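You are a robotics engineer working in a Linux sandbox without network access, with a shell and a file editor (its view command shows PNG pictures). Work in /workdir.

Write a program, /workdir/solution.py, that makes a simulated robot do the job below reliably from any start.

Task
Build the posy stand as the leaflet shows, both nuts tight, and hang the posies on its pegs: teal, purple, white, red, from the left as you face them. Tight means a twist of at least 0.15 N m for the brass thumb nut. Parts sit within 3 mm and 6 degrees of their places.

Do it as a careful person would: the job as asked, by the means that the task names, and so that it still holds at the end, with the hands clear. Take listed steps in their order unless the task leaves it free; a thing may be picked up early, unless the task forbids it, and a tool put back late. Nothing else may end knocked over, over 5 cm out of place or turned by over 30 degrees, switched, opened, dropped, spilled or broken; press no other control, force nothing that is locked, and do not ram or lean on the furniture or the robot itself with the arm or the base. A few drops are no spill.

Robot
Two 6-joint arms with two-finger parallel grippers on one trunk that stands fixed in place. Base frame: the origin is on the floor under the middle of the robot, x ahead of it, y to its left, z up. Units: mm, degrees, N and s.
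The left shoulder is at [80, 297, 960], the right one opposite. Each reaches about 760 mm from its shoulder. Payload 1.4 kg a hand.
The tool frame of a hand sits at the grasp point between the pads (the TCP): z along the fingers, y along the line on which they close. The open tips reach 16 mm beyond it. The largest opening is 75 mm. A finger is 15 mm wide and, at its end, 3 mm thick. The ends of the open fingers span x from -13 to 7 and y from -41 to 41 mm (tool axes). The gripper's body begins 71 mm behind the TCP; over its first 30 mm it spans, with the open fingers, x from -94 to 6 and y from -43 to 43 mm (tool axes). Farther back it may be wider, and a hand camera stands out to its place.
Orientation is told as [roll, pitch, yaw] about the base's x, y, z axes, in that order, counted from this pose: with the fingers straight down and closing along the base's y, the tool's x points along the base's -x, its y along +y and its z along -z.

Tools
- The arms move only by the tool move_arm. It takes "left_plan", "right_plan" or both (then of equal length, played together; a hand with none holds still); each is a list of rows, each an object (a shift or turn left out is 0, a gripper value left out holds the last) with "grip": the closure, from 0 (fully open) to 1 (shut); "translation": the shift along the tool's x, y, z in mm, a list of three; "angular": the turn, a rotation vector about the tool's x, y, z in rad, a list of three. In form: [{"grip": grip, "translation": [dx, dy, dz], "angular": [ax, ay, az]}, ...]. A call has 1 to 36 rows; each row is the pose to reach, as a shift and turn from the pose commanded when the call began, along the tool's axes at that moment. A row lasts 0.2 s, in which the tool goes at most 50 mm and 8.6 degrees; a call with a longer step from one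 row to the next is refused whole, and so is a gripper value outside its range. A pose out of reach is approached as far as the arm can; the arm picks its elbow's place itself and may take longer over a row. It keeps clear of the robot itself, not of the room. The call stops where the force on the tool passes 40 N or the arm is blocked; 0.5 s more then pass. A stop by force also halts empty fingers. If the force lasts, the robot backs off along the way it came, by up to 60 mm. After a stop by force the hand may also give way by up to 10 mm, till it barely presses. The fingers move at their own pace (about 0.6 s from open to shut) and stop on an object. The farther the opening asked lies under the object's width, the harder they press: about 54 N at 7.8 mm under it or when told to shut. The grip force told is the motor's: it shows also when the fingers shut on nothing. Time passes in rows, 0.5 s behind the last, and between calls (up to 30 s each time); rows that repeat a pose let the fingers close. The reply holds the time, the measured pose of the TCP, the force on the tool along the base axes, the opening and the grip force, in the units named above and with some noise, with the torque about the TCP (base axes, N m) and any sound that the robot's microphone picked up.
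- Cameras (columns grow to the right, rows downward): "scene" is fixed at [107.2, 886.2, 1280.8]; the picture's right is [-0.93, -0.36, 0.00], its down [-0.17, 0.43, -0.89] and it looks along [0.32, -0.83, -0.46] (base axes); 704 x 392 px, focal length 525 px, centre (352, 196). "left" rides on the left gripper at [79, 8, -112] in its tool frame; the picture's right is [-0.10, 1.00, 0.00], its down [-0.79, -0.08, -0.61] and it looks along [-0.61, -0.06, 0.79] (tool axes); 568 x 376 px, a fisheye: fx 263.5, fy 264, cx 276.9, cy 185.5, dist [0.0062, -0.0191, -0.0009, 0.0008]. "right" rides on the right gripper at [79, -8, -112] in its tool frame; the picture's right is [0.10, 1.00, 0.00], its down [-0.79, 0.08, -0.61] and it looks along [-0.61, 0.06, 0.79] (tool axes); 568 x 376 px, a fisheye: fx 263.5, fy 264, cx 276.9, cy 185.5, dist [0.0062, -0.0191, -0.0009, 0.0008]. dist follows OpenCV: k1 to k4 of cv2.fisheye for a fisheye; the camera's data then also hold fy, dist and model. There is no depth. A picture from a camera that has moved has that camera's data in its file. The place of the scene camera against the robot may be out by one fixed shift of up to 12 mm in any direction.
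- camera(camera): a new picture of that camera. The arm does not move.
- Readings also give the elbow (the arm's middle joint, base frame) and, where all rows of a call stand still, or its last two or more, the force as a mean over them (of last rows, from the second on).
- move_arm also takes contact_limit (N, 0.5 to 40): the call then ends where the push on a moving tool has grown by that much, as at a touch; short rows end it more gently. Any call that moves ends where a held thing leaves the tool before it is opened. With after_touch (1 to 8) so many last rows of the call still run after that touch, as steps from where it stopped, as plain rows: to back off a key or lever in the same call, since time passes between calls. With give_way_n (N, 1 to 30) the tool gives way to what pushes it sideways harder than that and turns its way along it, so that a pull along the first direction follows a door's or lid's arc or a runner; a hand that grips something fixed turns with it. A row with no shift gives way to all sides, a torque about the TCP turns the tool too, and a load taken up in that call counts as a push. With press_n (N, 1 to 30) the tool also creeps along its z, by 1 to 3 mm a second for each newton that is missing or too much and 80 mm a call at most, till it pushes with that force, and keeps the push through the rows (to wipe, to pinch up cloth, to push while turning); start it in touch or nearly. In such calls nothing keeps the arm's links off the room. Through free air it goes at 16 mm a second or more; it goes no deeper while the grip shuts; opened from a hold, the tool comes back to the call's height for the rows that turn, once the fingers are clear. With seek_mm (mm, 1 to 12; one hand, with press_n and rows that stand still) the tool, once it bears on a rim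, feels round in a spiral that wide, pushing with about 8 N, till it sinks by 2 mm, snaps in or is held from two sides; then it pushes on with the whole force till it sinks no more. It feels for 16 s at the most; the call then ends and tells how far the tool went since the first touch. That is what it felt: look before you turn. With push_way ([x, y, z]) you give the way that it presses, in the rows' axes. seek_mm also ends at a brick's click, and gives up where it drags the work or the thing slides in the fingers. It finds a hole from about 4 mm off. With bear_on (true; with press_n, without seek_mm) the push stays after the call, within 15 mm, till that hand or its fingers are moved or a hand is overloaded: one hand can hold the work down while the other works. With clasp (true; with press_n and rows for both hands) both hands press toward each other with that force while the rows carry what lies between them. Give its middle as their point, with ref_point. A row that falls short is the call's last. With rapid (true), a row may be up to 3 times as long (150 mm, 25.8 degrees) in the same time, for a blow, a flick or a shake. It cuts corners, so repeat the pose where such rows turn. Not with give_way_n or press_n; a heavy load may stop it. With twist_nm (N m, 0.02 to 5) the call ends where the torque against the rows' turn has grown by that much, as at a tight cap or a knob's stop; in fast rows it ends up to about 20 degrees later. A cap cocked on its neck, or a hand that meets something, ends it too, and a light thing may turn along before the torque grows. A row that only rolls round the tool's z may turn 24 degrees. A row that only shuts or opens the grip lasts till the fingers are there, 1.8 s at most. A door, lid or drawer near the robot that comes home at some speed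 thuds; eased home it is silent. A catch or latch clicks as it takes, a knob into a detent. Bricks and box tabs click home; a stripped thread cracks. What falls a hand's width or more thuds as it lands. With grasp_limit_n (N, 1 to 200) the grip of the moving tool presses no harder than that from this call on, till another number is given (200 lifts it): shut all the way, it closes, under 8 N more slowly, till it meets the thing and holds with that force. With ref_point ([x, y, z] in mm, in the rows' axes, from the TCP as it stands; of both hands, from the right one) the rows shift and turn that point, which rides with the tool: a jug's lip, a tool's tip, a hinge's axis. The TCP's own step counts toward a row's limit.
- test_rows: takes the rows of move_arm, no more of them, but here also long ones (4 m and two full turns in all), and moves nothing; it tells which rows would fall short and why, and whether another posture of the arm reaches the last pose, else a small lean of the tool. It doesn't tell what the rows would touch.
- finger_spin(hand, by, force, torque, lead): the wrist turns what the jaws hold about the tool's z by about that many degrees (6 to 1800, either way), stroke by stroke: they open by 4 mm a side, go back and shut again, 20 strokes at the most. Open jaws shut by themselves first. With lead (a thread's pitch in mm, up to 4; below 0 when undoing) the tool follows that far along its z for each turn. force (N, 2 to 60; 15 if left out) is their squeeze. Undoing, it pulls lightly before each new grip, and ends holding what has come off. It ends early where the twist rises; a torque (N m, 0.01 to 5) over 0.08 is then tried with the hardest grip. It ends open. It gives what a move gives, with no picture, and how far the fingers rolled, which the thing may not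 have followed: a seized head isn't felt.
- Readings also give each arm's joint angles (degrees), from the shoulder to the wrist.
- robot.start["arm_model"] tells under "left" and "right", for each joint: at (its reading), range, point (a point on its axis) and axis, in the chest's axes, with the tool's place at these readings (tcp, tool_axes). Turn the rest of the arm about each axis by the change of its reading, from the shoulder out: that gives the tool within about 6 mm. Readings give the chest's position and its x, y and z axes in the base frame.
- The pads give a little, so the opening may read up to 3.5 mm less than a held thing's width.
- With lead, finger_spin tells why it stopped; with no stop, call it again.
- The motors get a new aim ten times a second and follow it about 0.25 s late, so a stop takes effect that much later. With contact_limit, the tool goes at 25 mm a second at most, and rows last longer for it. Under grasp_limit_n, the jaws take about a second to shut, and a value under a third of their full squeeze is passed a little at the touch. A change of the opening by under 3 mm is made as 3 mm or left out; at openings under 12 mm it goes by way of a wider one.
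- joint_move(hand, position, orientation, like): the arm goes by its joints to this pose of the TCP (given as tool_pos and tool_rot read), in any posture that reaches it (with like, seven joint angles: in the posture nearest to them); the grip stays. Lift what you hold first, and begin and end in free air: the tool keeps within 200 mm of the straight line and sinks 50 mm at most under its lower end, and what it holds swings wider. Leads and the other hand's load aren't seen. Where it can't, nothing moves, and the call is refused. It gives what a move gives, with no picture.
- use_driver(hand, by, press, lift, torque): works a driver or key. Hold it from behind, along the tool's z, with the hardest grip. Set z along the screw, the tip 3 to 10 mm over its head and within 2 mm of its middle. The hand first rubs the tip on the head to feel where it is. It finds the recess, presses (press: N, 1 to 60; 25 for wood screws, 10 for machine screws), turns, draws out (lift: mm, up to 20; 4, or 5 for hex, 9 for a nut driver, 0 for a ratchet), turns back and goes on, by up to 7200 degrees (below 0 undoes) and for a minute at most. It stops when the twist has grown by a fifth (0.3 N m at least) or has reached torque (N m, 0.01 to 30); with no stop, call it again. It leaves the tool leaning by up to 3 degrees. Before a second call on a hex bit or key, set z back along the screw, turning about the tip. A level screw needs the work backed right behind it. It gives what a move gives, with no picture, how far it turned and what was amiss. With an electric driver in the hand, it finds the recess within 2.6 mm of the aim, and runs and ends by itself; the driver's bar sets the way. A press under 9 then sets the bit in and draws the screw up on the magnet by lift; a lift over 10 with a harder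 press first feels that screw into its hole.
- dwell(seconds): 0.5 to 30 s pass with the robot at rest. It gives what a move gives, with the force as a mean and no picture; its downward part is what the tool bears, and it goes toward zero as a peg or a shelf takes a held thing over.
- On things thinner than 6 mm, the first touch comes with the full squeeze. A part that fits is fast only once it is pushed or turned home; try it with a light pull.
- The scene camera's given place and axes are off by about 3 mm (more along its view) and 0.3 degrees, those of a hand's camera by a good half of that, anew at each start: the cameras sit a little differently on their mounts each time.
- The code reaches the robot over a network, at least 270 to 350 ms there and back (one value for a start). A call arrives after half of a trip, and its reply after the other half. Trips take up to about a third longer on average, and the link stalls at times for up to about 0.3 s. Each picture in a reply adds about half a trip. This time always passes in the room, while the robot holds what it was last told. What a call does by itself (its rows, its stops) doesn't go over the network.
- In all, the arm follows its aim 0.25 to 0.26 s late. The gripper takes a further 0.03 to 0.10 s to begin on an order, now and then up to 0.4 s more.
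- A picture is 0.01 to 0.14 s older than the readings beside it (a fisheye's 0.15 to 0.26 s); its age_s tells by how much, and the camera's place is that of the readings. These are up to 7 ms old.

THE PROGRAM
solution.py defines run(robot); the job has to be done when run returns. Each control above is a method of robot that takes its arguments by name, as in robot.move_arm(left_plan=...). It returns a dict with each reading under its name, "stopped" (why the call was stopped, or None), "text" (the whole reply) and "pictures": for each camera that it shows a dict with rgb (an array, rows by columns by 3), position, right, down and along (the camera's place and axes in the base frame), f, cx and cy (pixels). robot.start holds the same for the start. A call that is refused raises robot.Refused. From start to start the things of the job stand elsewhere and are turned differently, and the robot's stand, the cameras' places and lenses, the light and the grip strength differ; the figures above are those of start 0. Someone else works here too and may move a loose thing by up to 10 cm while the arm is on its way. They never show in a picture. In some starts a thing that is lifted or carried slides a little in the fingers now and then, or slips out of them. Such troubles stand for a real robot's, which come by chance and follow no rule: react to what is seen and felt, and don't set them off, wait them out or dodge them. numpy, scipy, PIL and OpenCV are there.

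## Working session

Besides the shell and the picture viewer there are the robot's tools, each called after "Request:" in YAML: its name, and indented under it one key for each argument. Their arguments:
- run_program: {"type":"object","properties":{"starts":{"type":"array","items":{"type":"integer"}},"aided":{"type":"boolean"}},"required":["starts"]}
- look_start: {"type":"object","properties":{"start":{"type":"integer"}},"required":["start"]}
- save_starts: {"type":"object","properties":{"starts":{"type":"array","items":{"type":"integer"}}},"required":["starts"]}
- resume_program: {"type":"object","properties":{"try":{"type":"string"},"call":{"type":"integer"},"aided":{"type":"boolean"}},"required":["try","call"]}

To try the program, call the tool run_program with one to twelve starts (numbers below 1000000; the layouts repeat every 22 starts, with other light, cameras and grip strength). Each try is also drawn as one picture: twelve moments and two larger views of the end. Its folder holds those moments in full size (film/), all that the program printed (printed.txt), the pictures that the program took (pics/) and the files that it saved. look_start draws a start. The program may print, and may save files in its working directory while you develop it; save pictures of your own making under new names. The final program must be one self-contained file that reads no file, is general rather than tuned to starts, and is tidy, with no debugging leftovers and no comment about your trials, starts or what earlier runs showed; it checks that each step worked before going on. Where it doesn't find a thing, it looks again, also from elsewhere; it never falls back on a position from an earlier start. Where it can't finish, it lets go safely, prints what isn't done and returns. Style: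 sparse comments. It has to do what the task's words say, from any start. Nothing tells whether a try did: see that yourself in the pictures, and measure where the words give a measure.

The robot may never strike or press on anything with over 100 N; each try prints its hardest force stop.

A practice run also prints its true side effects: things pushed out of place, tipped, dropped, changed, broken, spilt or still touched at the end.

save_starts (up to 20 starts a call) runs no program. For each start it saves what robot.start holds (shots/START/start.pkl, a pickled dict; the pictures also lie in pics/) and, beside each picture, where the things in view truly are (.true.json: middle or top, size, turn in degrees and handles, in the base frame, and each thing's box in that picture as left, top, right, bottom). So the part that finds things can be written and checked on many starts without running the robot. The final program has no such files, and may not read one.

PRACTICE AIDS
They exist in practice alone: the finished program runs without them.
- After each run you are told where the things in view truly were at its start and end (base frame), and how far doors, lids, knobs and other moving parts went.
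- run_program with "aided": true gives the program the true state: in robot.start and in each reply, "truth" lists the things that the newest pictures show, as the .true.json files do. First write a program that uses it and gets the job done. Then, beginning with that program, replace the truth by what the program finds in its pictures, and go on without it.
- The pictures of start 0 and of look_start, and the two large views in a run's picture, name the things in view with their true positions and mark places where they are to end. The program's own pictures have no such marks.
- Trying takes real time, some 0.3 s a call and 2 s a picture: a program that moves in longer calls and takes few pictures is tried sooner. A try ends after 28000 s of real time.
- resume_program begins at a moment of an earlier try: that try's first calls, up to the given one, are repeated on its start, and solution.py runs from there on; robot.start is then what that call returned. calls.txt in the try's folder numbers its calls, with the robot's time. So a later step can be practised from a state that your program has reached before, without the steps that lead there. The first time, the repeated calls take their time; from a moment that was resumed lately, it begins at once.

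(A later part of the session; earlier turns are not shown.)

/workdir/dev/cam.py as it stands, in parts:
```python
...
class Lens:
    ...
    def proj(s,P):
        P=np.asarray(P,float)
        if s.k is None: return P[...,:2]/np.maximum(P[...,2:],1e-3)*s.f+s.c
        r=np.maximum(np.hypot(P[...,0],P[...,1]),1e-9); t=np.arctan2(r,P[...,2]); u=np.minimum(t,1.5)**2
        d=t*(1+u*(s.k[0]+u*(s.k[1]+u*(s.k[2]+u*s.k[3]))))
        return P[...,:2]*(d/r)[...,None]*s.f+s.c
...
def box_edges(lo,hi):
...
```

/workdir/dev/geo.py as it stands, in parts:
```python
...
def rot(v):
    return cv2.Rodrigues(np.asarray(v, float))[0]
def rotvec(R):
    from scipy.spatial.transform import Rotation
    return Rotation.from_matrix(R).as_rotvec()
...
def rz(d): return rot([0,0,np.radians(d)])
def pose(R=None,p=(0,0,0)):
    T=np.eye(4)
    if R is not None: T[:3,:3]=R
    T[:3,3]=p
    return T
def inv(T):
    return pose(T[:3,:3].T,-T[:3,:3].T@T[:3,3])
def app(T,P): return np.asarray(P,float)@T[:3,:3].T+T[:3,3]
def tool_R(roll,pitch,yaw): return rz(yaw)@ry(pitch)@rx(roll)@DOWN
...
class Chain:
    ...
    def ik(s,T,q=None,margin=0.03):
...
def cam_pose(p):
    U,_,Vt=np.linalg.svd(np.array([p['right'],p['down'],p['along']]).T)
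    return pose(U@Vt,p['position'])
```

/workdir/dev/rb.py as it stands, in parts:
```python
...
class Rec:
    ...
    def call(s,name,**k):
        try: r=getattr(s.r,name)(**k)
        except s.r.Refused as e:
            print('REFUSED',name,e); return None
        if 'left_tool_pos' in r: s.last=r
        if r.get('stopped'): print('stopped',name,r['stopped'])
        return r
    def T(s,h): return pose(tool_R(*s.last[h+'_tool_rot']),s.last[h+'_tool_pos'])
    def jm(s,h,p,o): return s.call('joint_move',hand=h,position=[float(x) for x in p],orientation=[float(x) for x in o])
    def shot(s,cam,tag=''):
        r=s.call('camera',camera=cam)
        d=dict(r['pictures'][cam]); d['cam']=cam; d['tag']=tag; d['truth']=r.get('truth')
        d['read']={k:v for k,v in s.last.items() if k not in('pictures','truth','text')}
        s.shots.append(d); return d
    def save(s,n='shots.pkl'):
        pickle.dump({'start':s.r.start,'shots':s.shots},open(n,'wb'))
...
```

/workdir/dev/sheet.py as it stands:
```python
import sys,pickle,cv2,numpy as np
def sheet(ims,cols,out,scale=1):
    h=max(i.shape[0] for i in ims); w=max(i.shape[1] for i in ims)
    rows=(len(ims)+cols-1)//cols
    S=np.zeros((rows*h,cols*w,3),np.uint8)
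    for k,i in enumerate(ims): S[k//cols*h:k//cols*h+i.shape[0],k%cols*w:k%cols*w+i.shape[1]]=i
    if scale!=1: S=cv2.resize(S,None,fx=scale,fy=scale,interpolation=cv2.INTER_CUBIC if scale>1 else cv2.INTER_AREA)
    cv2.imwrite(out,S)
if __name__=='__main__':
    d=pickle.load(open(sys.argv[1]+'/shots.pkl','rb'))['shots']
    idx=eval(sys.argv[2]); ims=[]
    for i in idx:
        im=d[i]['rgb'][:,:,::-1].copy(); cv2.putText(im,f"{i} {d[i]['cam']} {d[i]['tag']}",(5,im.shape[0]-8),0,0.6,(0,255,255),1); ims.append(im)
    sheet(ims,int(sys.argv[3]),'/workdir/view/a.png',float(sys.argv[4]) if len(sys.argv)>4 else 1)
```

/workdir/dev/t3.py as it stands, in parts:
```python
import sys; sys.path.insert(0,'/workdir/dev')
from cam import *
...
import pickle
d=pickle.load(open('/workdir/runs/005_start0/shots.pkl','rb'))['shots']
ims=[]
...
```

View /workdir/view/a.png

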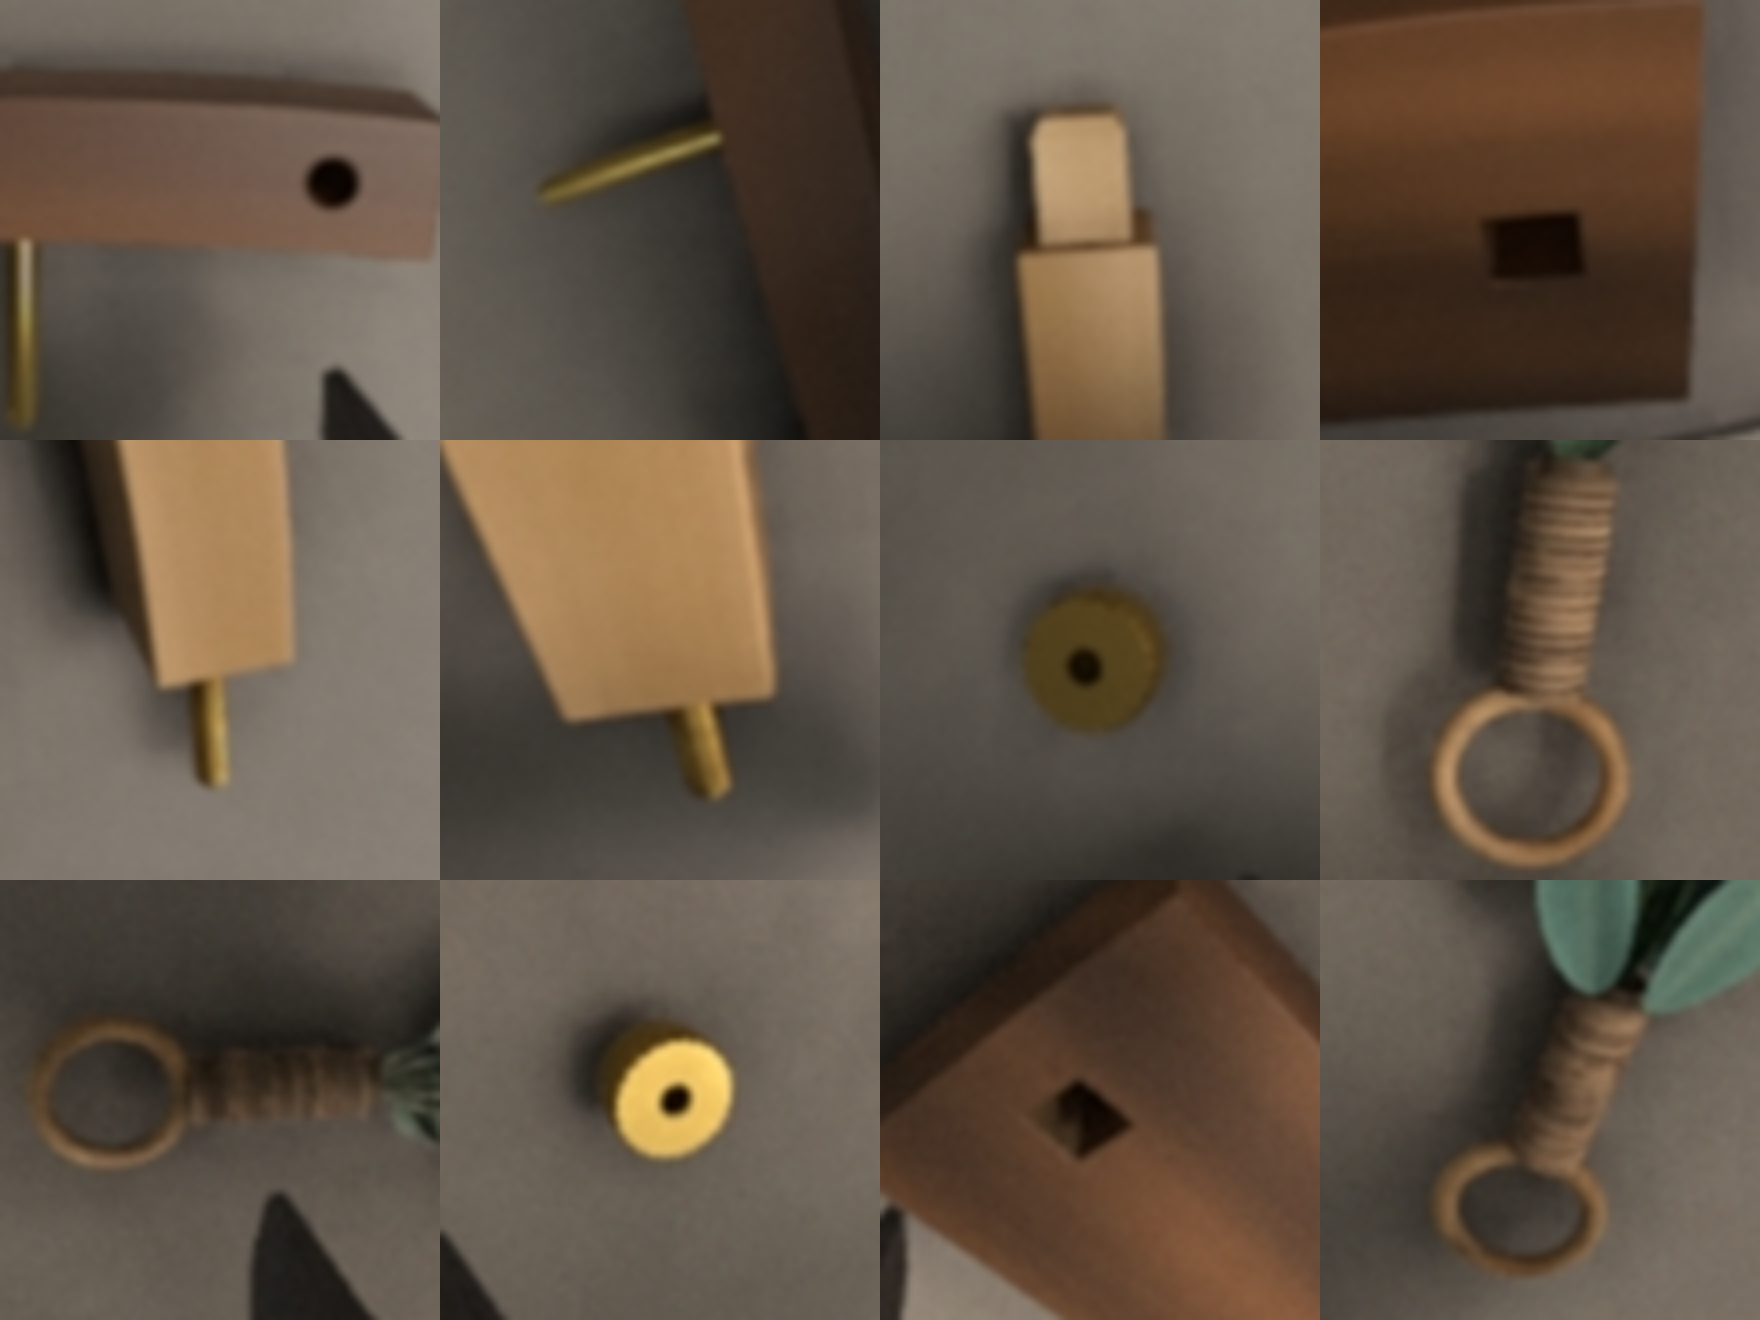

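```bash
cd /workdir; cat > dev/fit0.py <<'EOF'
from cam import *
import scipy.sparse as sp
def unit(v): return v/np.maximum(np.linalg.norm(v,axis=-1,keepdims=True),1e-12)
class O:
    def __init__(s,eye): s.eye=eye; s.P=[]; s.D=[]; s.V=[]; s.boxes=[]
    def add(s,P,D,v=True):
        s.P.append(P); s.D.append(np.broadcast_to(D,P.shape)); s.V.append(np.broadcast_to(v,len(P)))
    def seg(s,p,q,n,v=True,pad=0.08):
        p=np.array(p,float);q=np.array(q,float)
        s.add(p+(q-p)*np.linspace(pad,1-pad,n)[:,None],unit(q-p),v)
    def box(s,lo,hi,n,skip=()):
        s.boxes.append((np.array(lo,float),np.array(hi,float)))
        for k,(p,q,n1,n2) in enumerate(box_edges(lo,hi)):
            e=unit(s.eye-(p+q)/2); a,b=e@n1,e@n2
            v=max(a,b)>0 and k not in skip
            if min(a,b)>0 and min(a,b)<0.2: v=False
            if 0<max(a,b)<0.2 : v=False if min(a,b)>0 else v
            s.seg(p,q,n[k//4],v,0.04 if n[k//4]>8 else 0.2)
    def circ(s,c,r,n,v=True):
        a=np.arange(n)*2*np.pi/n; u=np.c_[np.cos(a),np.sin(a),0*a]
        s.add(np.array(c)+r*u,np.c_[-u[:,1],u[:,0],0*a],v if not callable(v) else v(u))
    def rod(s,p,q,r,n):
        p=np.array(p,float);q=np.array(q,float); d=unit(q-p); w=unit(np.cross(d,s.eye-p))
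        for g in(-1,1): s.seg(p+g*r*w,q+g*r*w,n,True,0.15)
        s.add((q+0*w)[None],w)
    def torus(s,c,R,r,n):
        a=np.arange(n)*2*np.pi/n; u=np.c_[np.cos(a),np.sin(a),0*a]; t=np.c_[-u[:,1],u[:,0],0*a]
        P=np.array(c)+R*u; w=unit(np.cross(t,s.eye-P))
        for g in(-1,1): s.add(P+g*r*w,t,u[:,0]>-0.7)
    def out(s):
        P=np.vstack(s.P);V=np.concatenate(s.V)
        for lo,hi in s.boxes: V=V&~hidden(P,s.eye,lo,hi)
        return P,np.vstack(s.D),V
def hidden(P,eye,lo,hi,m=0.3):
    d=eye-P; d=np.where(np.abs(d)<1e-9,1e-9,d)
    a=(lo+m-P)/d;b=(hi-m-P)/d
    t0=np.minimum(a,b).max(1);t1=np.maximum(a,b).min(1)
    return (t0<t1)&(t1>0)&(t0<1)
DIM=dict(bl=160,bw=45,sx=135,sy=0,ss=7.5,pw=11,pt=20,pb=197,tw=7.5,sr=3,pl=229,rl=152,rw=11,rh=22,hx=135,hr=4,g1=30,g2=90,gy=45,gz0=11,gz1=16,gr=2.3,nr=12,nh=3,nz=14,oR=13,orr=2,ox=54,oz=0,st=6.5)
def model(kind,eye,d):
    o=O(eye)
    if kind=='base':
        o.box([-d['bl'],-d['bw'],0],[d['bl'],d['bw'],26],(40,10,3),skip=(0,2,4,5))
        for g in(-1,1):
            c=np.array([g*d['sx'],d['sy'],26]); k=d['ss']*np.array([[-1,-1,0],[1,-1,0],[1,1,0],[-1,1,0]])
            for i in range(4): o.seg(c+k[i],c+k[(i+1)%4],4,eye[2]>26,0.2)
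    if kind=='post':
        w=d['pw'];t=d['tw']
        o.box([d['pt'],-w,-w],[d['pb'],w,w],(25,4,4),skip=(0,2,4,5))
        o.box([0,-t,-t],[d['pt'],t,t],(4,3,3),skip=(0,2,4,5,6,7,9,11))
        o.rod([d['pb'],0,0],[d['pl'],0,0],d['sr'],5)
    if kind=='rail':
        o.box([-d['rl'],-d['rw'],0],[d['rl'],d['rw'],d['rh']],(40,4,3),skip=(0,2,4,5))
        for g in(-1,1):
            o.circ([g*d['hx'],0,d['rh']],d['hr'],10,eye[2]>d['rh'])
            for x in(d['g1'],d['g2']): o.rod([g*x,-d['rw'],d['gz0']],[g*x,-d['gy'],d['gz1']],d['gr'],5)
    if kind=='nut':
        o.circ([0,0,d['nz']],d['nr'],20); o.circ([0,0,d['nz']],d['nh'],8)
    if kind=='posy':
        o.torus([d['ox'],0,d['oz']],d['oR'],d['orr'],20)
        w=unit(np.cross([1,0,0],eye-[25,0,0]))
        for g in(-1,1): o.seg(np.array([12,0,0])+g*d['st']*w,np.array([36,0,0])+g*d['st']*w,6)
    return o.out()
def obj_pose(t):
    n=t['name'];c=np.array(t['centre']);y=t['yaw']
    if 'base' in n: return 'base',pose(rz(y),c-[0,0,13])
    if 'square post' in n: return 'post',pose(rz(y+90),c)@pose(None,[-114.5,0,0])
    if 'rail' in n: return 'rail',pose(rz(y),c-[0,0,11])@pose(None,[0,17,0])
    if 'thumb' in n: return 'nut',pose(None,c-[0,0,7])
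    if n.endswith('posy'): return 'posy',pose(rz(y+90),c)
    return None,None
def edges(img,uv,nrm,R):
    s=np.arange(-R-1,R+1.01,0.5); tan=np.c_[-nrm[:,1],nrm[:,0]]
    prof=0
    for k in(-1,0,1):
        m=(uv[:,None]+s[None,:,None]*nrm[:,None]+k*tan[:,None]).astype(np.float32)
        prof=prof+cv2.remap(img,m[...,0],m[...,1],cv2.INTER_LINEAR,borderMode=cv2.BORDER_REPLICATE)/3
    g=np.linalg.norm(prof[:,2:]-prof[:,:-2],axis=2); s=s[1:-1]
    sc=np.minimum(g,0.25)**0.7*np.exp(-0.5*(s/(0.7*R))**2)
    pk=np.zeros_like(g,bool); pk[:,1:-1]=(g[:,1:-1]>=g[:,:-2])&(g[:,1:-1]>g[:,2:])
    i=np.clip(np.argmax(sc*pk,1),1,len(s)-2); r=np.arange(len(i))
    a,b,c=g[r,i-1],g[r,i],g[r,i+1]
    off=s[i]+0.5*np.clip(0.5*(a-c)/np.minimum(a-2*b+c,-1e-9),-1,1)
    return off,b*pk[r,i]
def prep(rgb):
    L=np.log(cv2.GaussianBlur(rgb.astype(np.float32),(0,0),0.6)+12)
    return np.dstack([L.mean(2),2.5*(L[...,0]-L[...,2])/1.41,2.5*(L[...,1]-(L[...,0]+L[...,2])/2)/1.22]).astype(np.float32)
def grip_mask(shots):
    g=np.max([s['rgb'].max(2) for s in shots],0)
    sd=np.std([s['rgb'].max(2).astype(float) for s in shots],0)
    m=(np.percentile([s['rgb'].max(2) for s in shots],85,axis=0)<75).astype(np.uint8)
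    return cv2.dilate(cv2.morphologyEx(m,cv2.MORPH_CLOSE,np.ones((7,7))),np.ones((9,9)))>0
EOF
cat > dev/ba0.py <<'EOF'
import sys; sys.path.insert(0,'/workdir/dev')
from fit0 import *
from sheet import sheet
import pickle
np.set_printoptions(precision=2,suppress=True,linewidth=170)
def delta(x): return pose(rot(x[3:6]/100),x[:3])
def bundle(shots,dim,free_dims,sched=(12,12,8,8,5,5,3,3,2,2,2),kinds=('base','post','rail','nut','posy')):
    masks={h:grip_mask([s for s in shots if s['cam']==h]) for h in ('left','right') if any(s['cam']==h for s in shots)}
    objs={};
    for s in shots:
        s['img']=prep(s['rgb']); s['lens']=Lens(s); s.setdefault('C',cam_pose(s)); s['objs']=[]
        for t in s['truth']:
            k,T=obj_pose(t)
            if k in kinds:
                key=(t['name'],tuple(t['centre'])); objs.setdefault(key,[k,T,T.copy()]); s['objs'].append(key)
    keys=list(objs); ns=len(shots); no=len(keys); N=6*ns+3*no+len(free_dims)
    for it,R in enumerate(sched):
        H=np.zeros((N,N));b=np.zeros(N);tot=[]
        for i,s in enumerate(shots):
            s['pts']=[]
            for key in s['objs']:
                k,T,_=objs[key]; X=inv(s['C'])@T; eye=inv(X)[:3,3]; L=s['lens']
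                P,D,V=model(k,eye,dim); uv=L.proj(app(X,P)); 
                h,w=s['img'].shape[:2]
                V=V&(uv[:,0]>4)&(uv[:,0]<w-5)&(uv[:,1]>4)&(uv[:,1]<h-5)&(app(X,P)[:,2]>20)
                if s['cam']!='scene':
                    ii=np.clip(uv.astype(int),0,[w-1,h-1]); V&=~masks[s['cam']][ii[:,1],ii[:,0]]
                if k in('nut','posy') and np.linalg.norm(eye)>320: continue
                if V.sum()<5: continue
                uv=uv[V]; t=unit(L.proj(app(X,P[V]+0.5*D[V]))-uv); n=np.c_[t[:,1],-t[:,0]]
                off,g=edges(s['img'],uv,n,R)
                wt=(g>0.04)/(1+(off/(0.25*R+0.1))**2)**2/0.5**2
                cols=[];idx=[]
                f=lambda X2,P2=P:((L.proj(app(X2,P2[V]))-uv)*n).sum(1)/0.01
                for a in range(6): cols.append(f(inv(s['C']@delta(np.eye(6)[a]*0.01))@T)); idx.append(6*i+a)
                j=keys.index(key)
                for a,c in enumerate((0,1,5)): cols.append(f(X@delta(np.eye(6)[c]*0.01))); idx.append(6*ns+3*j+a)
                for a,nm in enumerate(free_dims):
                    d2=dict(dim);d2[nm]+=0.01
                    if nm in USE[k]: cols.append(f(X,model(k,eye,d2)[0])); idx.append(6*ns+3*no+a)
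                J=np.array(cols).T; H[np.ix_(idx,idx)]+=J.T@(J*wt[:,None]); b[idx]+=J.T@(wt*off)
                tot+=list(np.abs(off[g>0.04])); s['pts'].append((uv,uv+n*off[:,None],wt))
            s['H']=H[6*i:6*i+6,6*i:6*i+6].copy()
            E=inv(s['C'])@cam_pose(s); e=np.r_[E[:3,3],100*rotvec(E[:3,:3])]; w=1/np.array([6,6,6,4,4,4.])**2
            H[6*i:6*i+6,6*i:6*i+6]+=np.diag(w); b[6*i:6*i+6]+=w*e
        for j,key in enumerate(keys):
            k,T,T0=objs[key]; E=inv(T)@T0; e=np.array([E[0,3],E[1,3],100*rotvec(E[:3,:3])[2]]); w=1/np.array([.4,.4,.6])**2*(1 if R<4 else 100)
            a=6*ns+3*j; H[a:a+3,a:a+3]+=np.diag(w); b[a:a+3]+=w*e
        for a in range(len(free_dims)): H[6*ns+3*no+a,6*ns+3*no+a]+=0.5 if R<6 else 1e6
        x=np.linalg.solve(H,b)
        for i,s in enumerate(shots): s['C']=s['C']@delta(x[6*i:6*i+6])
        for j,key in enumerate(keys):
            y=x[6*ns+3*j:][:3]; objs[key][1]=objs[key][1]@delta(np.array([y[0],y[1],0,0,0,y[2]]))
        for a,nm in enumerate(free_dims): dim[nm]+=x[6*ns+3*no+a]
    print('median',np.median(tot),len(tot))
    return objs
USE=dict(base='bl bw sx sy ss'.split(),post='pw pt pb tw sr pl'.split(),rail='rl rw rh hx hr g1 g2 gy gz0 gz1 gr'.split(),nut='nr nh nz'.split(),posy='oR orr ox oz st'.split())
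def show(shots,idx,cols=2,sc=1.6):
    ims=[]
    for i in idx:
        s=shots[i]; im=cv2.resize(s['rgb'][:,:,::-1],None,fx=sc,fy=sc,interpolation=cv2.INTER_CUBIC)
        for uv,m,w in s['pts']:
            for a,c,k in zip(uv,m,w): cv2.circle(im,tuple(np.int32(((a+.5)*sc-.5)*16)),14,(0,255,0) if k>1 else (0,0,255),-1,cv2.LINE_AA,4)
        ims.append(im)
    sheet(ims,cols,'/workdir/view/a.png')
if __name__=='__main__':
    D=pickle.load(open('/workdir/runs/005_start0/shots.pkl','rb')); shots=D['shots']
    dim=dict(DIM)
    bundle(shots,dim,list(dim),(12,12,8,8,5,5,5,5,5,5,3,3,3,3,2,2,2,2))
    print({k:round(float(v),2) for k,v in dim.items()})
    for s in shots:
        E=inv(cam_pose(s))@s['C']; print(s['cam'],s['tag'],s['C'][:3,3]-s['position'],np.degrees(rotvec(s['C'][:3,:3]@cam_pose(s)[:3,:3].T)))
    show(shots,[1,5,7,12,16,2])
EOF
time python3 dev/ba0.py
```

```text
median 0.27420574426651 4325
{'bl': 159.94, 'bw': 44.79, 'sx': 135.12, 'sy': 0.38, 'ss': 6.7, 'pw': 11.52, 'pt': 20.15, 'pb': 193.65, 'tw': 7.57, 'sr': 1.88, 'pl': 229.68, 'rl': 152.04, 'rw': 10.95, 'rh': 22.23, 'hx': 135.08, 'hr': 3.25, 'g1': 30.25, 'g2': 90.5, 'gy': 43.99, 'gz0': 11.03, 'gz1': 18.16, 'gr': 1.8, 'nr': 11.89, 'nh': 2.16, 'nz': 13.45, 'oR': 12.34, 'orr': 2.18, 'ox': 53.33, 'oz': 0.57, 'st': 6.14}
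left rail [5.03 2.92 5.01] [-0.87  2.3  -0.33]
left railend [3.23 0.93 3.17] [-1.42  1.38 -0.02]
left railside [-4.13 -0.45  1.68] [-0.95 -0.85 -0.17]
left hi [5.6  3.77 6.08] [-0.06  2.54 -0.47]
left nut [6.12 4.28 5.87] [ 0.08  2.4  -0.23]
left tenon [4.03 3.47 5.21] [-1.08  2.11 -0.33]
left stud [ 2.38 -1.19  3.35] [ 0.56  3.19 -0.06]
left socket [26.   -2.17 14.72] [ 2.58 10.25 -1.4 ]
left socket [4.22 5.9  4.37] [-0.35  2.65 -0.37]
left home [4.94 0.73 5.03] [-0.59  0.72  0.02]
right purple [-6.7   2.15 -1.55] [-0.49 -1.57  0.93]
right purple [-5.74 -1.62 -2.09] [ 0.25 -1.47  1.4 ]
right white [-5.33  2.12  0.62] [-0.24 -0.46  0.43]
right white [-2.24  0.11 -1.1 ] [ 0.23 -1.28  1.24]
right teal [-4.11 -4.39 -0.27] [-0.03 -0.84  1.23]
right red [-4.84 -1.76 -0.38] [-0.32 -0.95  1.62]
right base [-5.44 -1.61 -2.2 ] [ 0.02 -1.06  1.63]
right base [-4.98 -0.71 -1.87] [ 0.08 -1.01  1.64]
real	0m19.599s
user	0m19.430s
sys	0m0.220s
```

View /workdir/view/a.png

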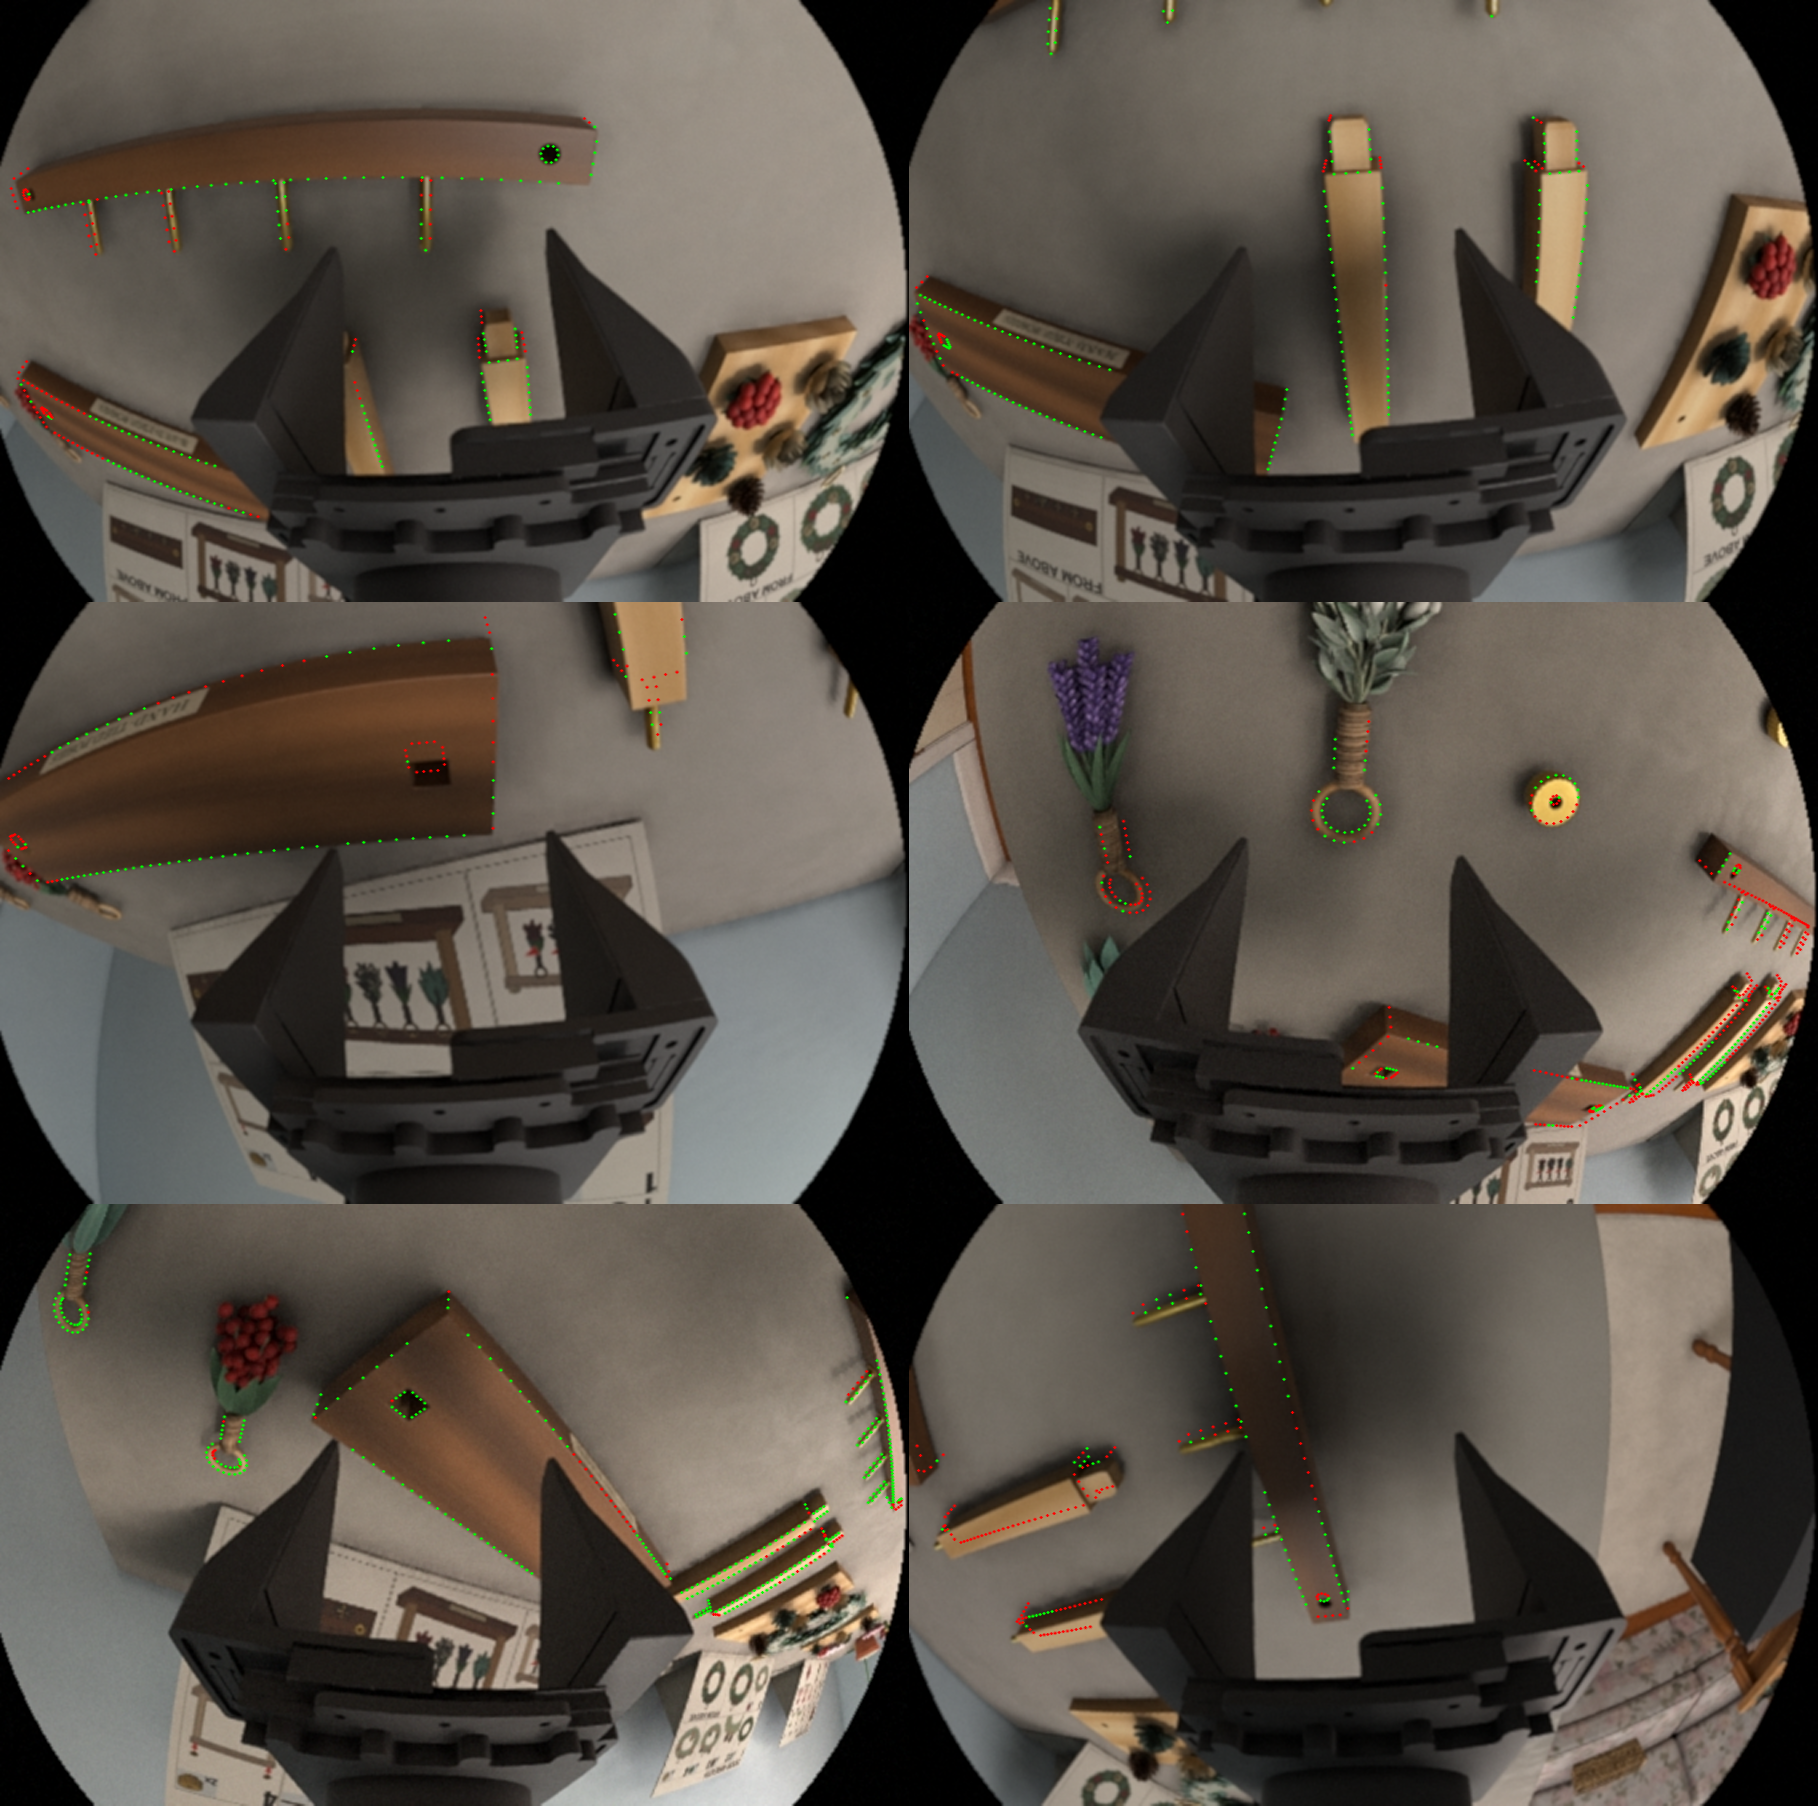

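```bash
cd /workdir; cat > dev/t4.py <<'EOF'
import sys; sys.path.insert(0,'/workdir/dev')
from sheet import *
ims=[]
for i in range(1,31):
    im=cv2.imread(f'/workdir/shots/{i}/pics/000_{"left" if i%3 else "right"}.png')[:300,40:530]; im=im.copy(); cv2.putText(im,str(i),(5,25),0,0.9,(0,255,255),2); ims.append(im)
sheet(ims,5,'/workdir/view/a.png',0.8)
EOF
python3 dev/t4.py
```

```text
(no output)
```

View /workdir/view/a.png

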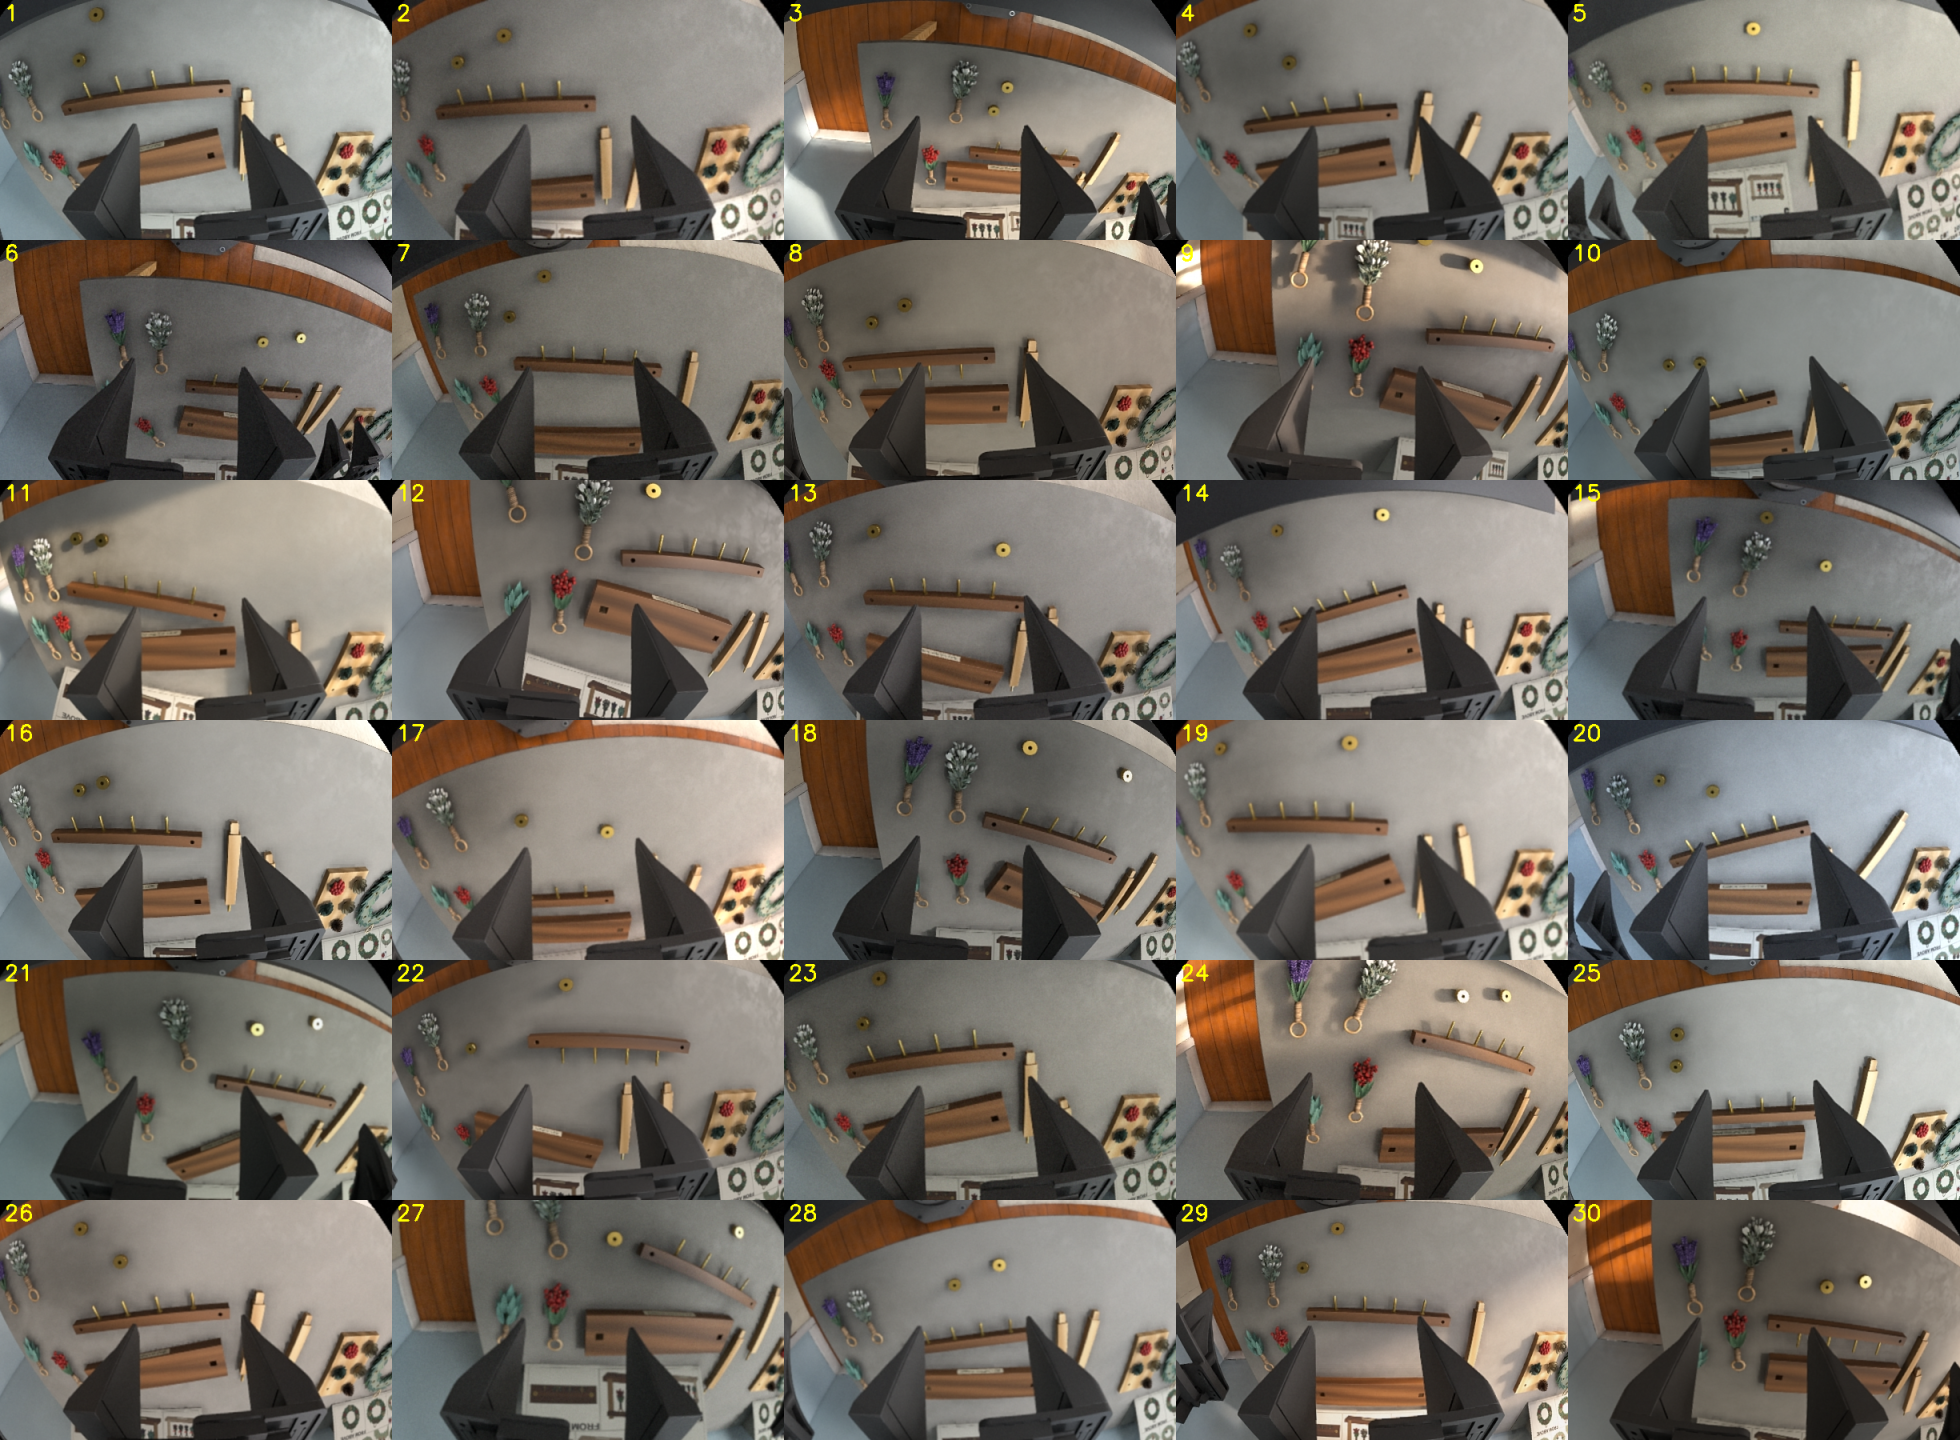

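```bash
cd /workdir; cat > solution.py <<'EOF'
import sys; sys.path.insert(0,'/workdir/dev')
from rb import *
def run(robot):
    R=Rec(robot)
    R.shot('scene')
    base=[t for t in robot.start['truth'] if 'base' in t['name']][0]['centre']
    rng=np.random.default_rng(1)
    R.jm('right',[250,-480,980],[0,0,-30])
    for h,sg in (('left',1),('right',-1)):
        n=0
        while n<36:
            p=np.array([rng.uniform(260,base[0]+20),base[1]+rng.uniform(-200,200)+sg*60,rng.uniform(835,1000)])
            o=np.array([rng.uniform(-35,35)*(rng.random()<0.6),rng.uniform(-50,20),rng.uniform(-110,110)])
            T=pose(tool_R(*o),p)
            q,e=R.ch[h].ik(T,margin=0.06)
            if e>0.5: continue
            c=app(T,[79,0,-112]); a=T[:3,:3]@[-0.45,0,0.89]
            if a[2]>-0.3 or c[2]<860: continue
            hit=c+a*(750-c[2])/a[2]
            if np.linalg.norm(hit[:2]-(np.array(base[:2])+[-20,0]))>200: continue
            if app(T,[[-94,43,-71],[-94,-43,-71],[-80,0,-200]])[:,0].max()>base[0]+80: continue
            if R.jm(h,p,o) is None: continue
            R.call('dwell',seconds=0.6); R.shot(h,str(n)); n+=1
        R.jm(h,[250,sg*480,980],[0,0,sg*30])
    R.shot('scene')
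    R.save()
EOF
```

```text
(no output)
```

Request:
run_program:
  starts: [1,4,9,19]
  aided: true

```text
start 1: the program ran to its end; ended at 258 s after 222 calls; force stops 0; side effects: none; picture: runs/006_start1/film.png
truly, at the start (base frame, mm): stand base middle [490.0, -48.0, 753.0], turned -78.0 degrees; square post middle [444.0, 153.0, 751.0], turned -86.0 degrees; square post middle [541.0, 263.0, 751.0], turned -70.0 degrees; peg rail middle [315.0, -35.0, 751.0], turned -88.0 degrees; teal posy middle [469.0, -340.0, 751.0], turned -86.0 degrees; purple posy middle [292.0, -374.0, 751.0], turned -100.0 degrees; white posy middle [288.0, -268.0, 751.0], turned -86.0 degrees; red posy middle [508.0, -263.0, 751.0], turned -83.0 degrees; brass thumb nut middle [252.0, -126.0, 747.0], turned -176.0 degrees; brass thumb nut middle [184.0, -80.0, 747.0], turned -174.0 degrees
truly, at the end (base frame, mm): stand base middle [490.0, -48.0, 753.0], turned -78.0 degrees; square post middle [444.0, 153.0, 751.0], turned -86.0 degrees; square post middle [541.0, 263.0, 751.0], turned -70.0 degrees; peg rail middle [315.0, -35.0, 751.0], turned -88.0 degrees; teal posy middle [469.0, -340.0, 751.0], turned -86.0 degrees; purple posy middle [292.0, -374.0, 751.0], turned -100.0 degrees; white posy middle [288.0, -268.0, 751.0], turned -86.0 degrees; red posy middle [508.0, -263.0, 751.0], turned -83.0 degrees; brass thumb nut middle [252.0, -126.0, 747.0], turned -176.0 degrees; brass thumb nut middle [184.0, -80.0, 747.0], turned -174.0 degrees; cream rose middle [472.0, 493.0, 766.0], turned 132.0 degrees; red berry cluster middle [472.0, 417.0, 766.0], turned 169.0 degrees; cream rose middle [550.0, 493.0, 766.0], turned -154.0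 degrees; teal succulent middle [550.0, 417.0, 765.0], turned -117.0 degrees; drilled board middle [550.0, 455.0, 749.0], turned -90.0 degrees; pine cone middle [628.0, 493.0, 770.0], turned -80.0 degrees
REFUSED joint_move it found no way there; nothing moved

start 4: the program ran to its end; ended at 267 s after 222 calls; force stops 0; side effects: none; picture: runs/006_start4/film.png
truly, at the start (base frame, mm): stand base middle [557.0, -4.0, 753.0], turned -80.0 degrees; square post middle [498.0, 206.0, 751.0], turned -94.0 degrees; square post middle [545.0, 306.0, 751.0], turned -97.0 degrees; peg rail middle [407.0, 8.0, 751.0], turned -88.0 degrees; teal posy middle [504.0, -319.0, 751.0], turned -97.0 degrees; purple posy middle [300.0, -302.0, 751.0], turned -90.0 degrees; white posy middle [284.0, -224.0, 751.0], turned -86.0 degrees; red posy middle [559.0, -227.0, 751.0], turned -76.0 degrees; brass thumb nut middle [312.0, -12.0, 747.0], turned -15.0 degrees; brass thumb nut middle [242.0, -68.0, 747.0], turned -104.0 degrees
truly, at the end (base frame, mm): stand base middle [557.0, -4.0, 753.0], turned -80.0 degrees; square post middle [498.0, 206.0, 751.0], turned -94.0 degrees; square post middle [545.0, 306.0, 751.0], turned -97.0 degrees; peg rail middle [407.0, 8.0, 751.0], turned -88.0 degrees; teal posy middle [504.0, -319.0, 751.0], turned -97.0 degrees; purple posy middle [300.0, -302.0, 751.0], turned -90.0 degrees; white posy middle [284.0, -224.0, 751.0], turned -86.0 degrees; red posy middle [559.0, -227.0, 751.0], turned -76.0 degrees; brass thumb nut middle [312.0, -12.0, 747.0], turned -15.0 degrees; brass thumb nut middle [242.0, -68.0, 747.0], turned -104.0 degrees; red berry cluster middle [522.0, 467.0, 766.0],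 turned 169.0 degrees; cream rose middle [522.0, 543.0, 766.0], turned 132.0 degrees; teal succulent middle [600.0, 467.0, 765.0], turned -117.0 degrees; cream rose middle [600.0, 543.0, 766.0], turned -154.0 degrees; drilled board middle [600.0, 505.0, 749.0], turned -90.0 degrees
REFUSED joint_move it found no way there; nothing moved

start 9: the program ran to its end; ended at 263 s after 222 calls; force stops 0; side effects: none; picture: runs/006_start9/film.png
truly, at the start (base frame, mm): stand base middle [515.0, 105.0, 753.0], turned -98.0 degrees; square post middle [513.0, 319.0, 751.0], turned -85.0 degrees; square post middle [432.0, 405.0, 751.0], turned -80.0 degrees; peg rail middle [327.0, 142.0, 751.0], turned -80.0 degrees; teal posy middle [461.0, -209.0, 751.0], turned -97.0 degrees; purple posy middle [247.0, -214.0, 751.0], turned -102.0 degrees; white posy middle [293.0, -116.0, 751.0], turned -89.0 degrees; red posy middle [458.0, -113.0, 751.0], turned -88.0 degrees; brass thumb nut middle [230.0, 45.0, 747.0], turned 103.0 degrees; brass thumb nut middle [211.0, -45.0, 747.0], turned -104.0 degrees
truly, at the end (base frame, mm): stand base middle [515.0, 105.0, 753.0], turned -98.0 degrees; square post middle [513.0, 319.0, 751.0], turned -85.0 degrees; square post middle [432.0, 405.0, 751.0], turned -80.0 degrees; peg rail middle [327.0, 142.0, 751.0], turned -80.0 degrees; teal posy middle [461.0, -209.0, 751.0], turned -97.0 degrees; purple posy middle [247.0, -214.0, 751.0], turned -102.0 degrees; white posy middle [293.0, -116.0, 751.0], turned -89.0 degrees; red posy middle [458.0, -113.0, 751.0], turned -88.0 degrees; brass thumb nut middle [230.0, 45.0, 747.0], turned 103.0 degrees; brass thumb nut middle [211.0, -45.0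, 747.0], turned -104.0 degrees; red berry cluster middle [472.0, 567.0, 766.0], turned 169.0 degrees; cream rose middle [472.0, 643.0, 766.0], turned 132.0 degrees; teal succulent middle [550.0, 567.0, 765.0], turned -117.0 degrees; drilled board middle [550.0, 605.0, 749.0], turned -90.0 degrees; cream rose middle [550.0, 643.0, 766.0], turned -154.0 degrees
REFUSED joint_move it found no way there; nothing moved

start 19: the program ran to its end; ended at 268 s after 221 calls; force stops 0; side effects: none; picture: runs/006_start19/film.png
truly, at the start (base frame, mm): stand base middle [584.0, 104.0, 753.0], turned -68.0 degrees; square post middle [559.0, 309.0, 751.0], turned -88.0 degrees; square post middle [532.0, 407.0, 751.0], turned -70.0 degrees; peg rail middle [390.0, 84.0, 751.0], turned -97.0 degrees; teal posy middle [617.0, -196.0, 751.0], turned -97.0 degrees; purple posy middle [383.0, -218.0, 751.0], turned -73.0 degrees; white posy middle [315.0, -125.0, 751.0], turned -95.0 degrees; red posy middle [569.0, -116.0, 751.0], turned -91.0 degrees; brass thumb nut middle [280.0, 180.0, 747.0], turned 57.0 degrees; brass thumb nut middle [239.0, -44.0, 747.0], turned 54.0 degrees
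truly, at the end (base frame, mm): stand base middle [584.0, 104.0, 753.0], turned -68.0 degrees; square post middle [559.0, 309.0, 751.0], turned -88.0 degrees; square post middle [532.0, 407.0, 751.0], turned -70.0 degrees; peg rail middle [390.0, 84.0, 751.0], turned -97.0 degrees; teal posy middle [617.0, -196.0, 751.0], turned -97.0 degrees; purple posy middle [383.0, -218.0, 751.0], turned -73.0 degrees; white posy middle [315.0, -125.0, 751.0], turned -95.0 degrees; red posy middle [569.0, -116.0, 751.0], turned -91.0 degrees; brass thumb nut middle [280.0, 180.0, 747.0], turned 57.0 degrees; brass thumb nut middle [239.0, -44.0, 747.0], turned 54.0 degrees; red berry cluster middle [522.0, 567.0, 766.0], turned 169.0 degrees; cream rose middle [522.0, 643.0, 766.0], turned 132.0 degrees; teal succulent middle [600.0, 567.0, 765.0], turned -117.0 degrees; drilled board middle [600.0, 605.0, 749.0], turned -90.0 degrees; cream rose middle [600.0, 643.0, 766.0], turned -154.0 degrees
```

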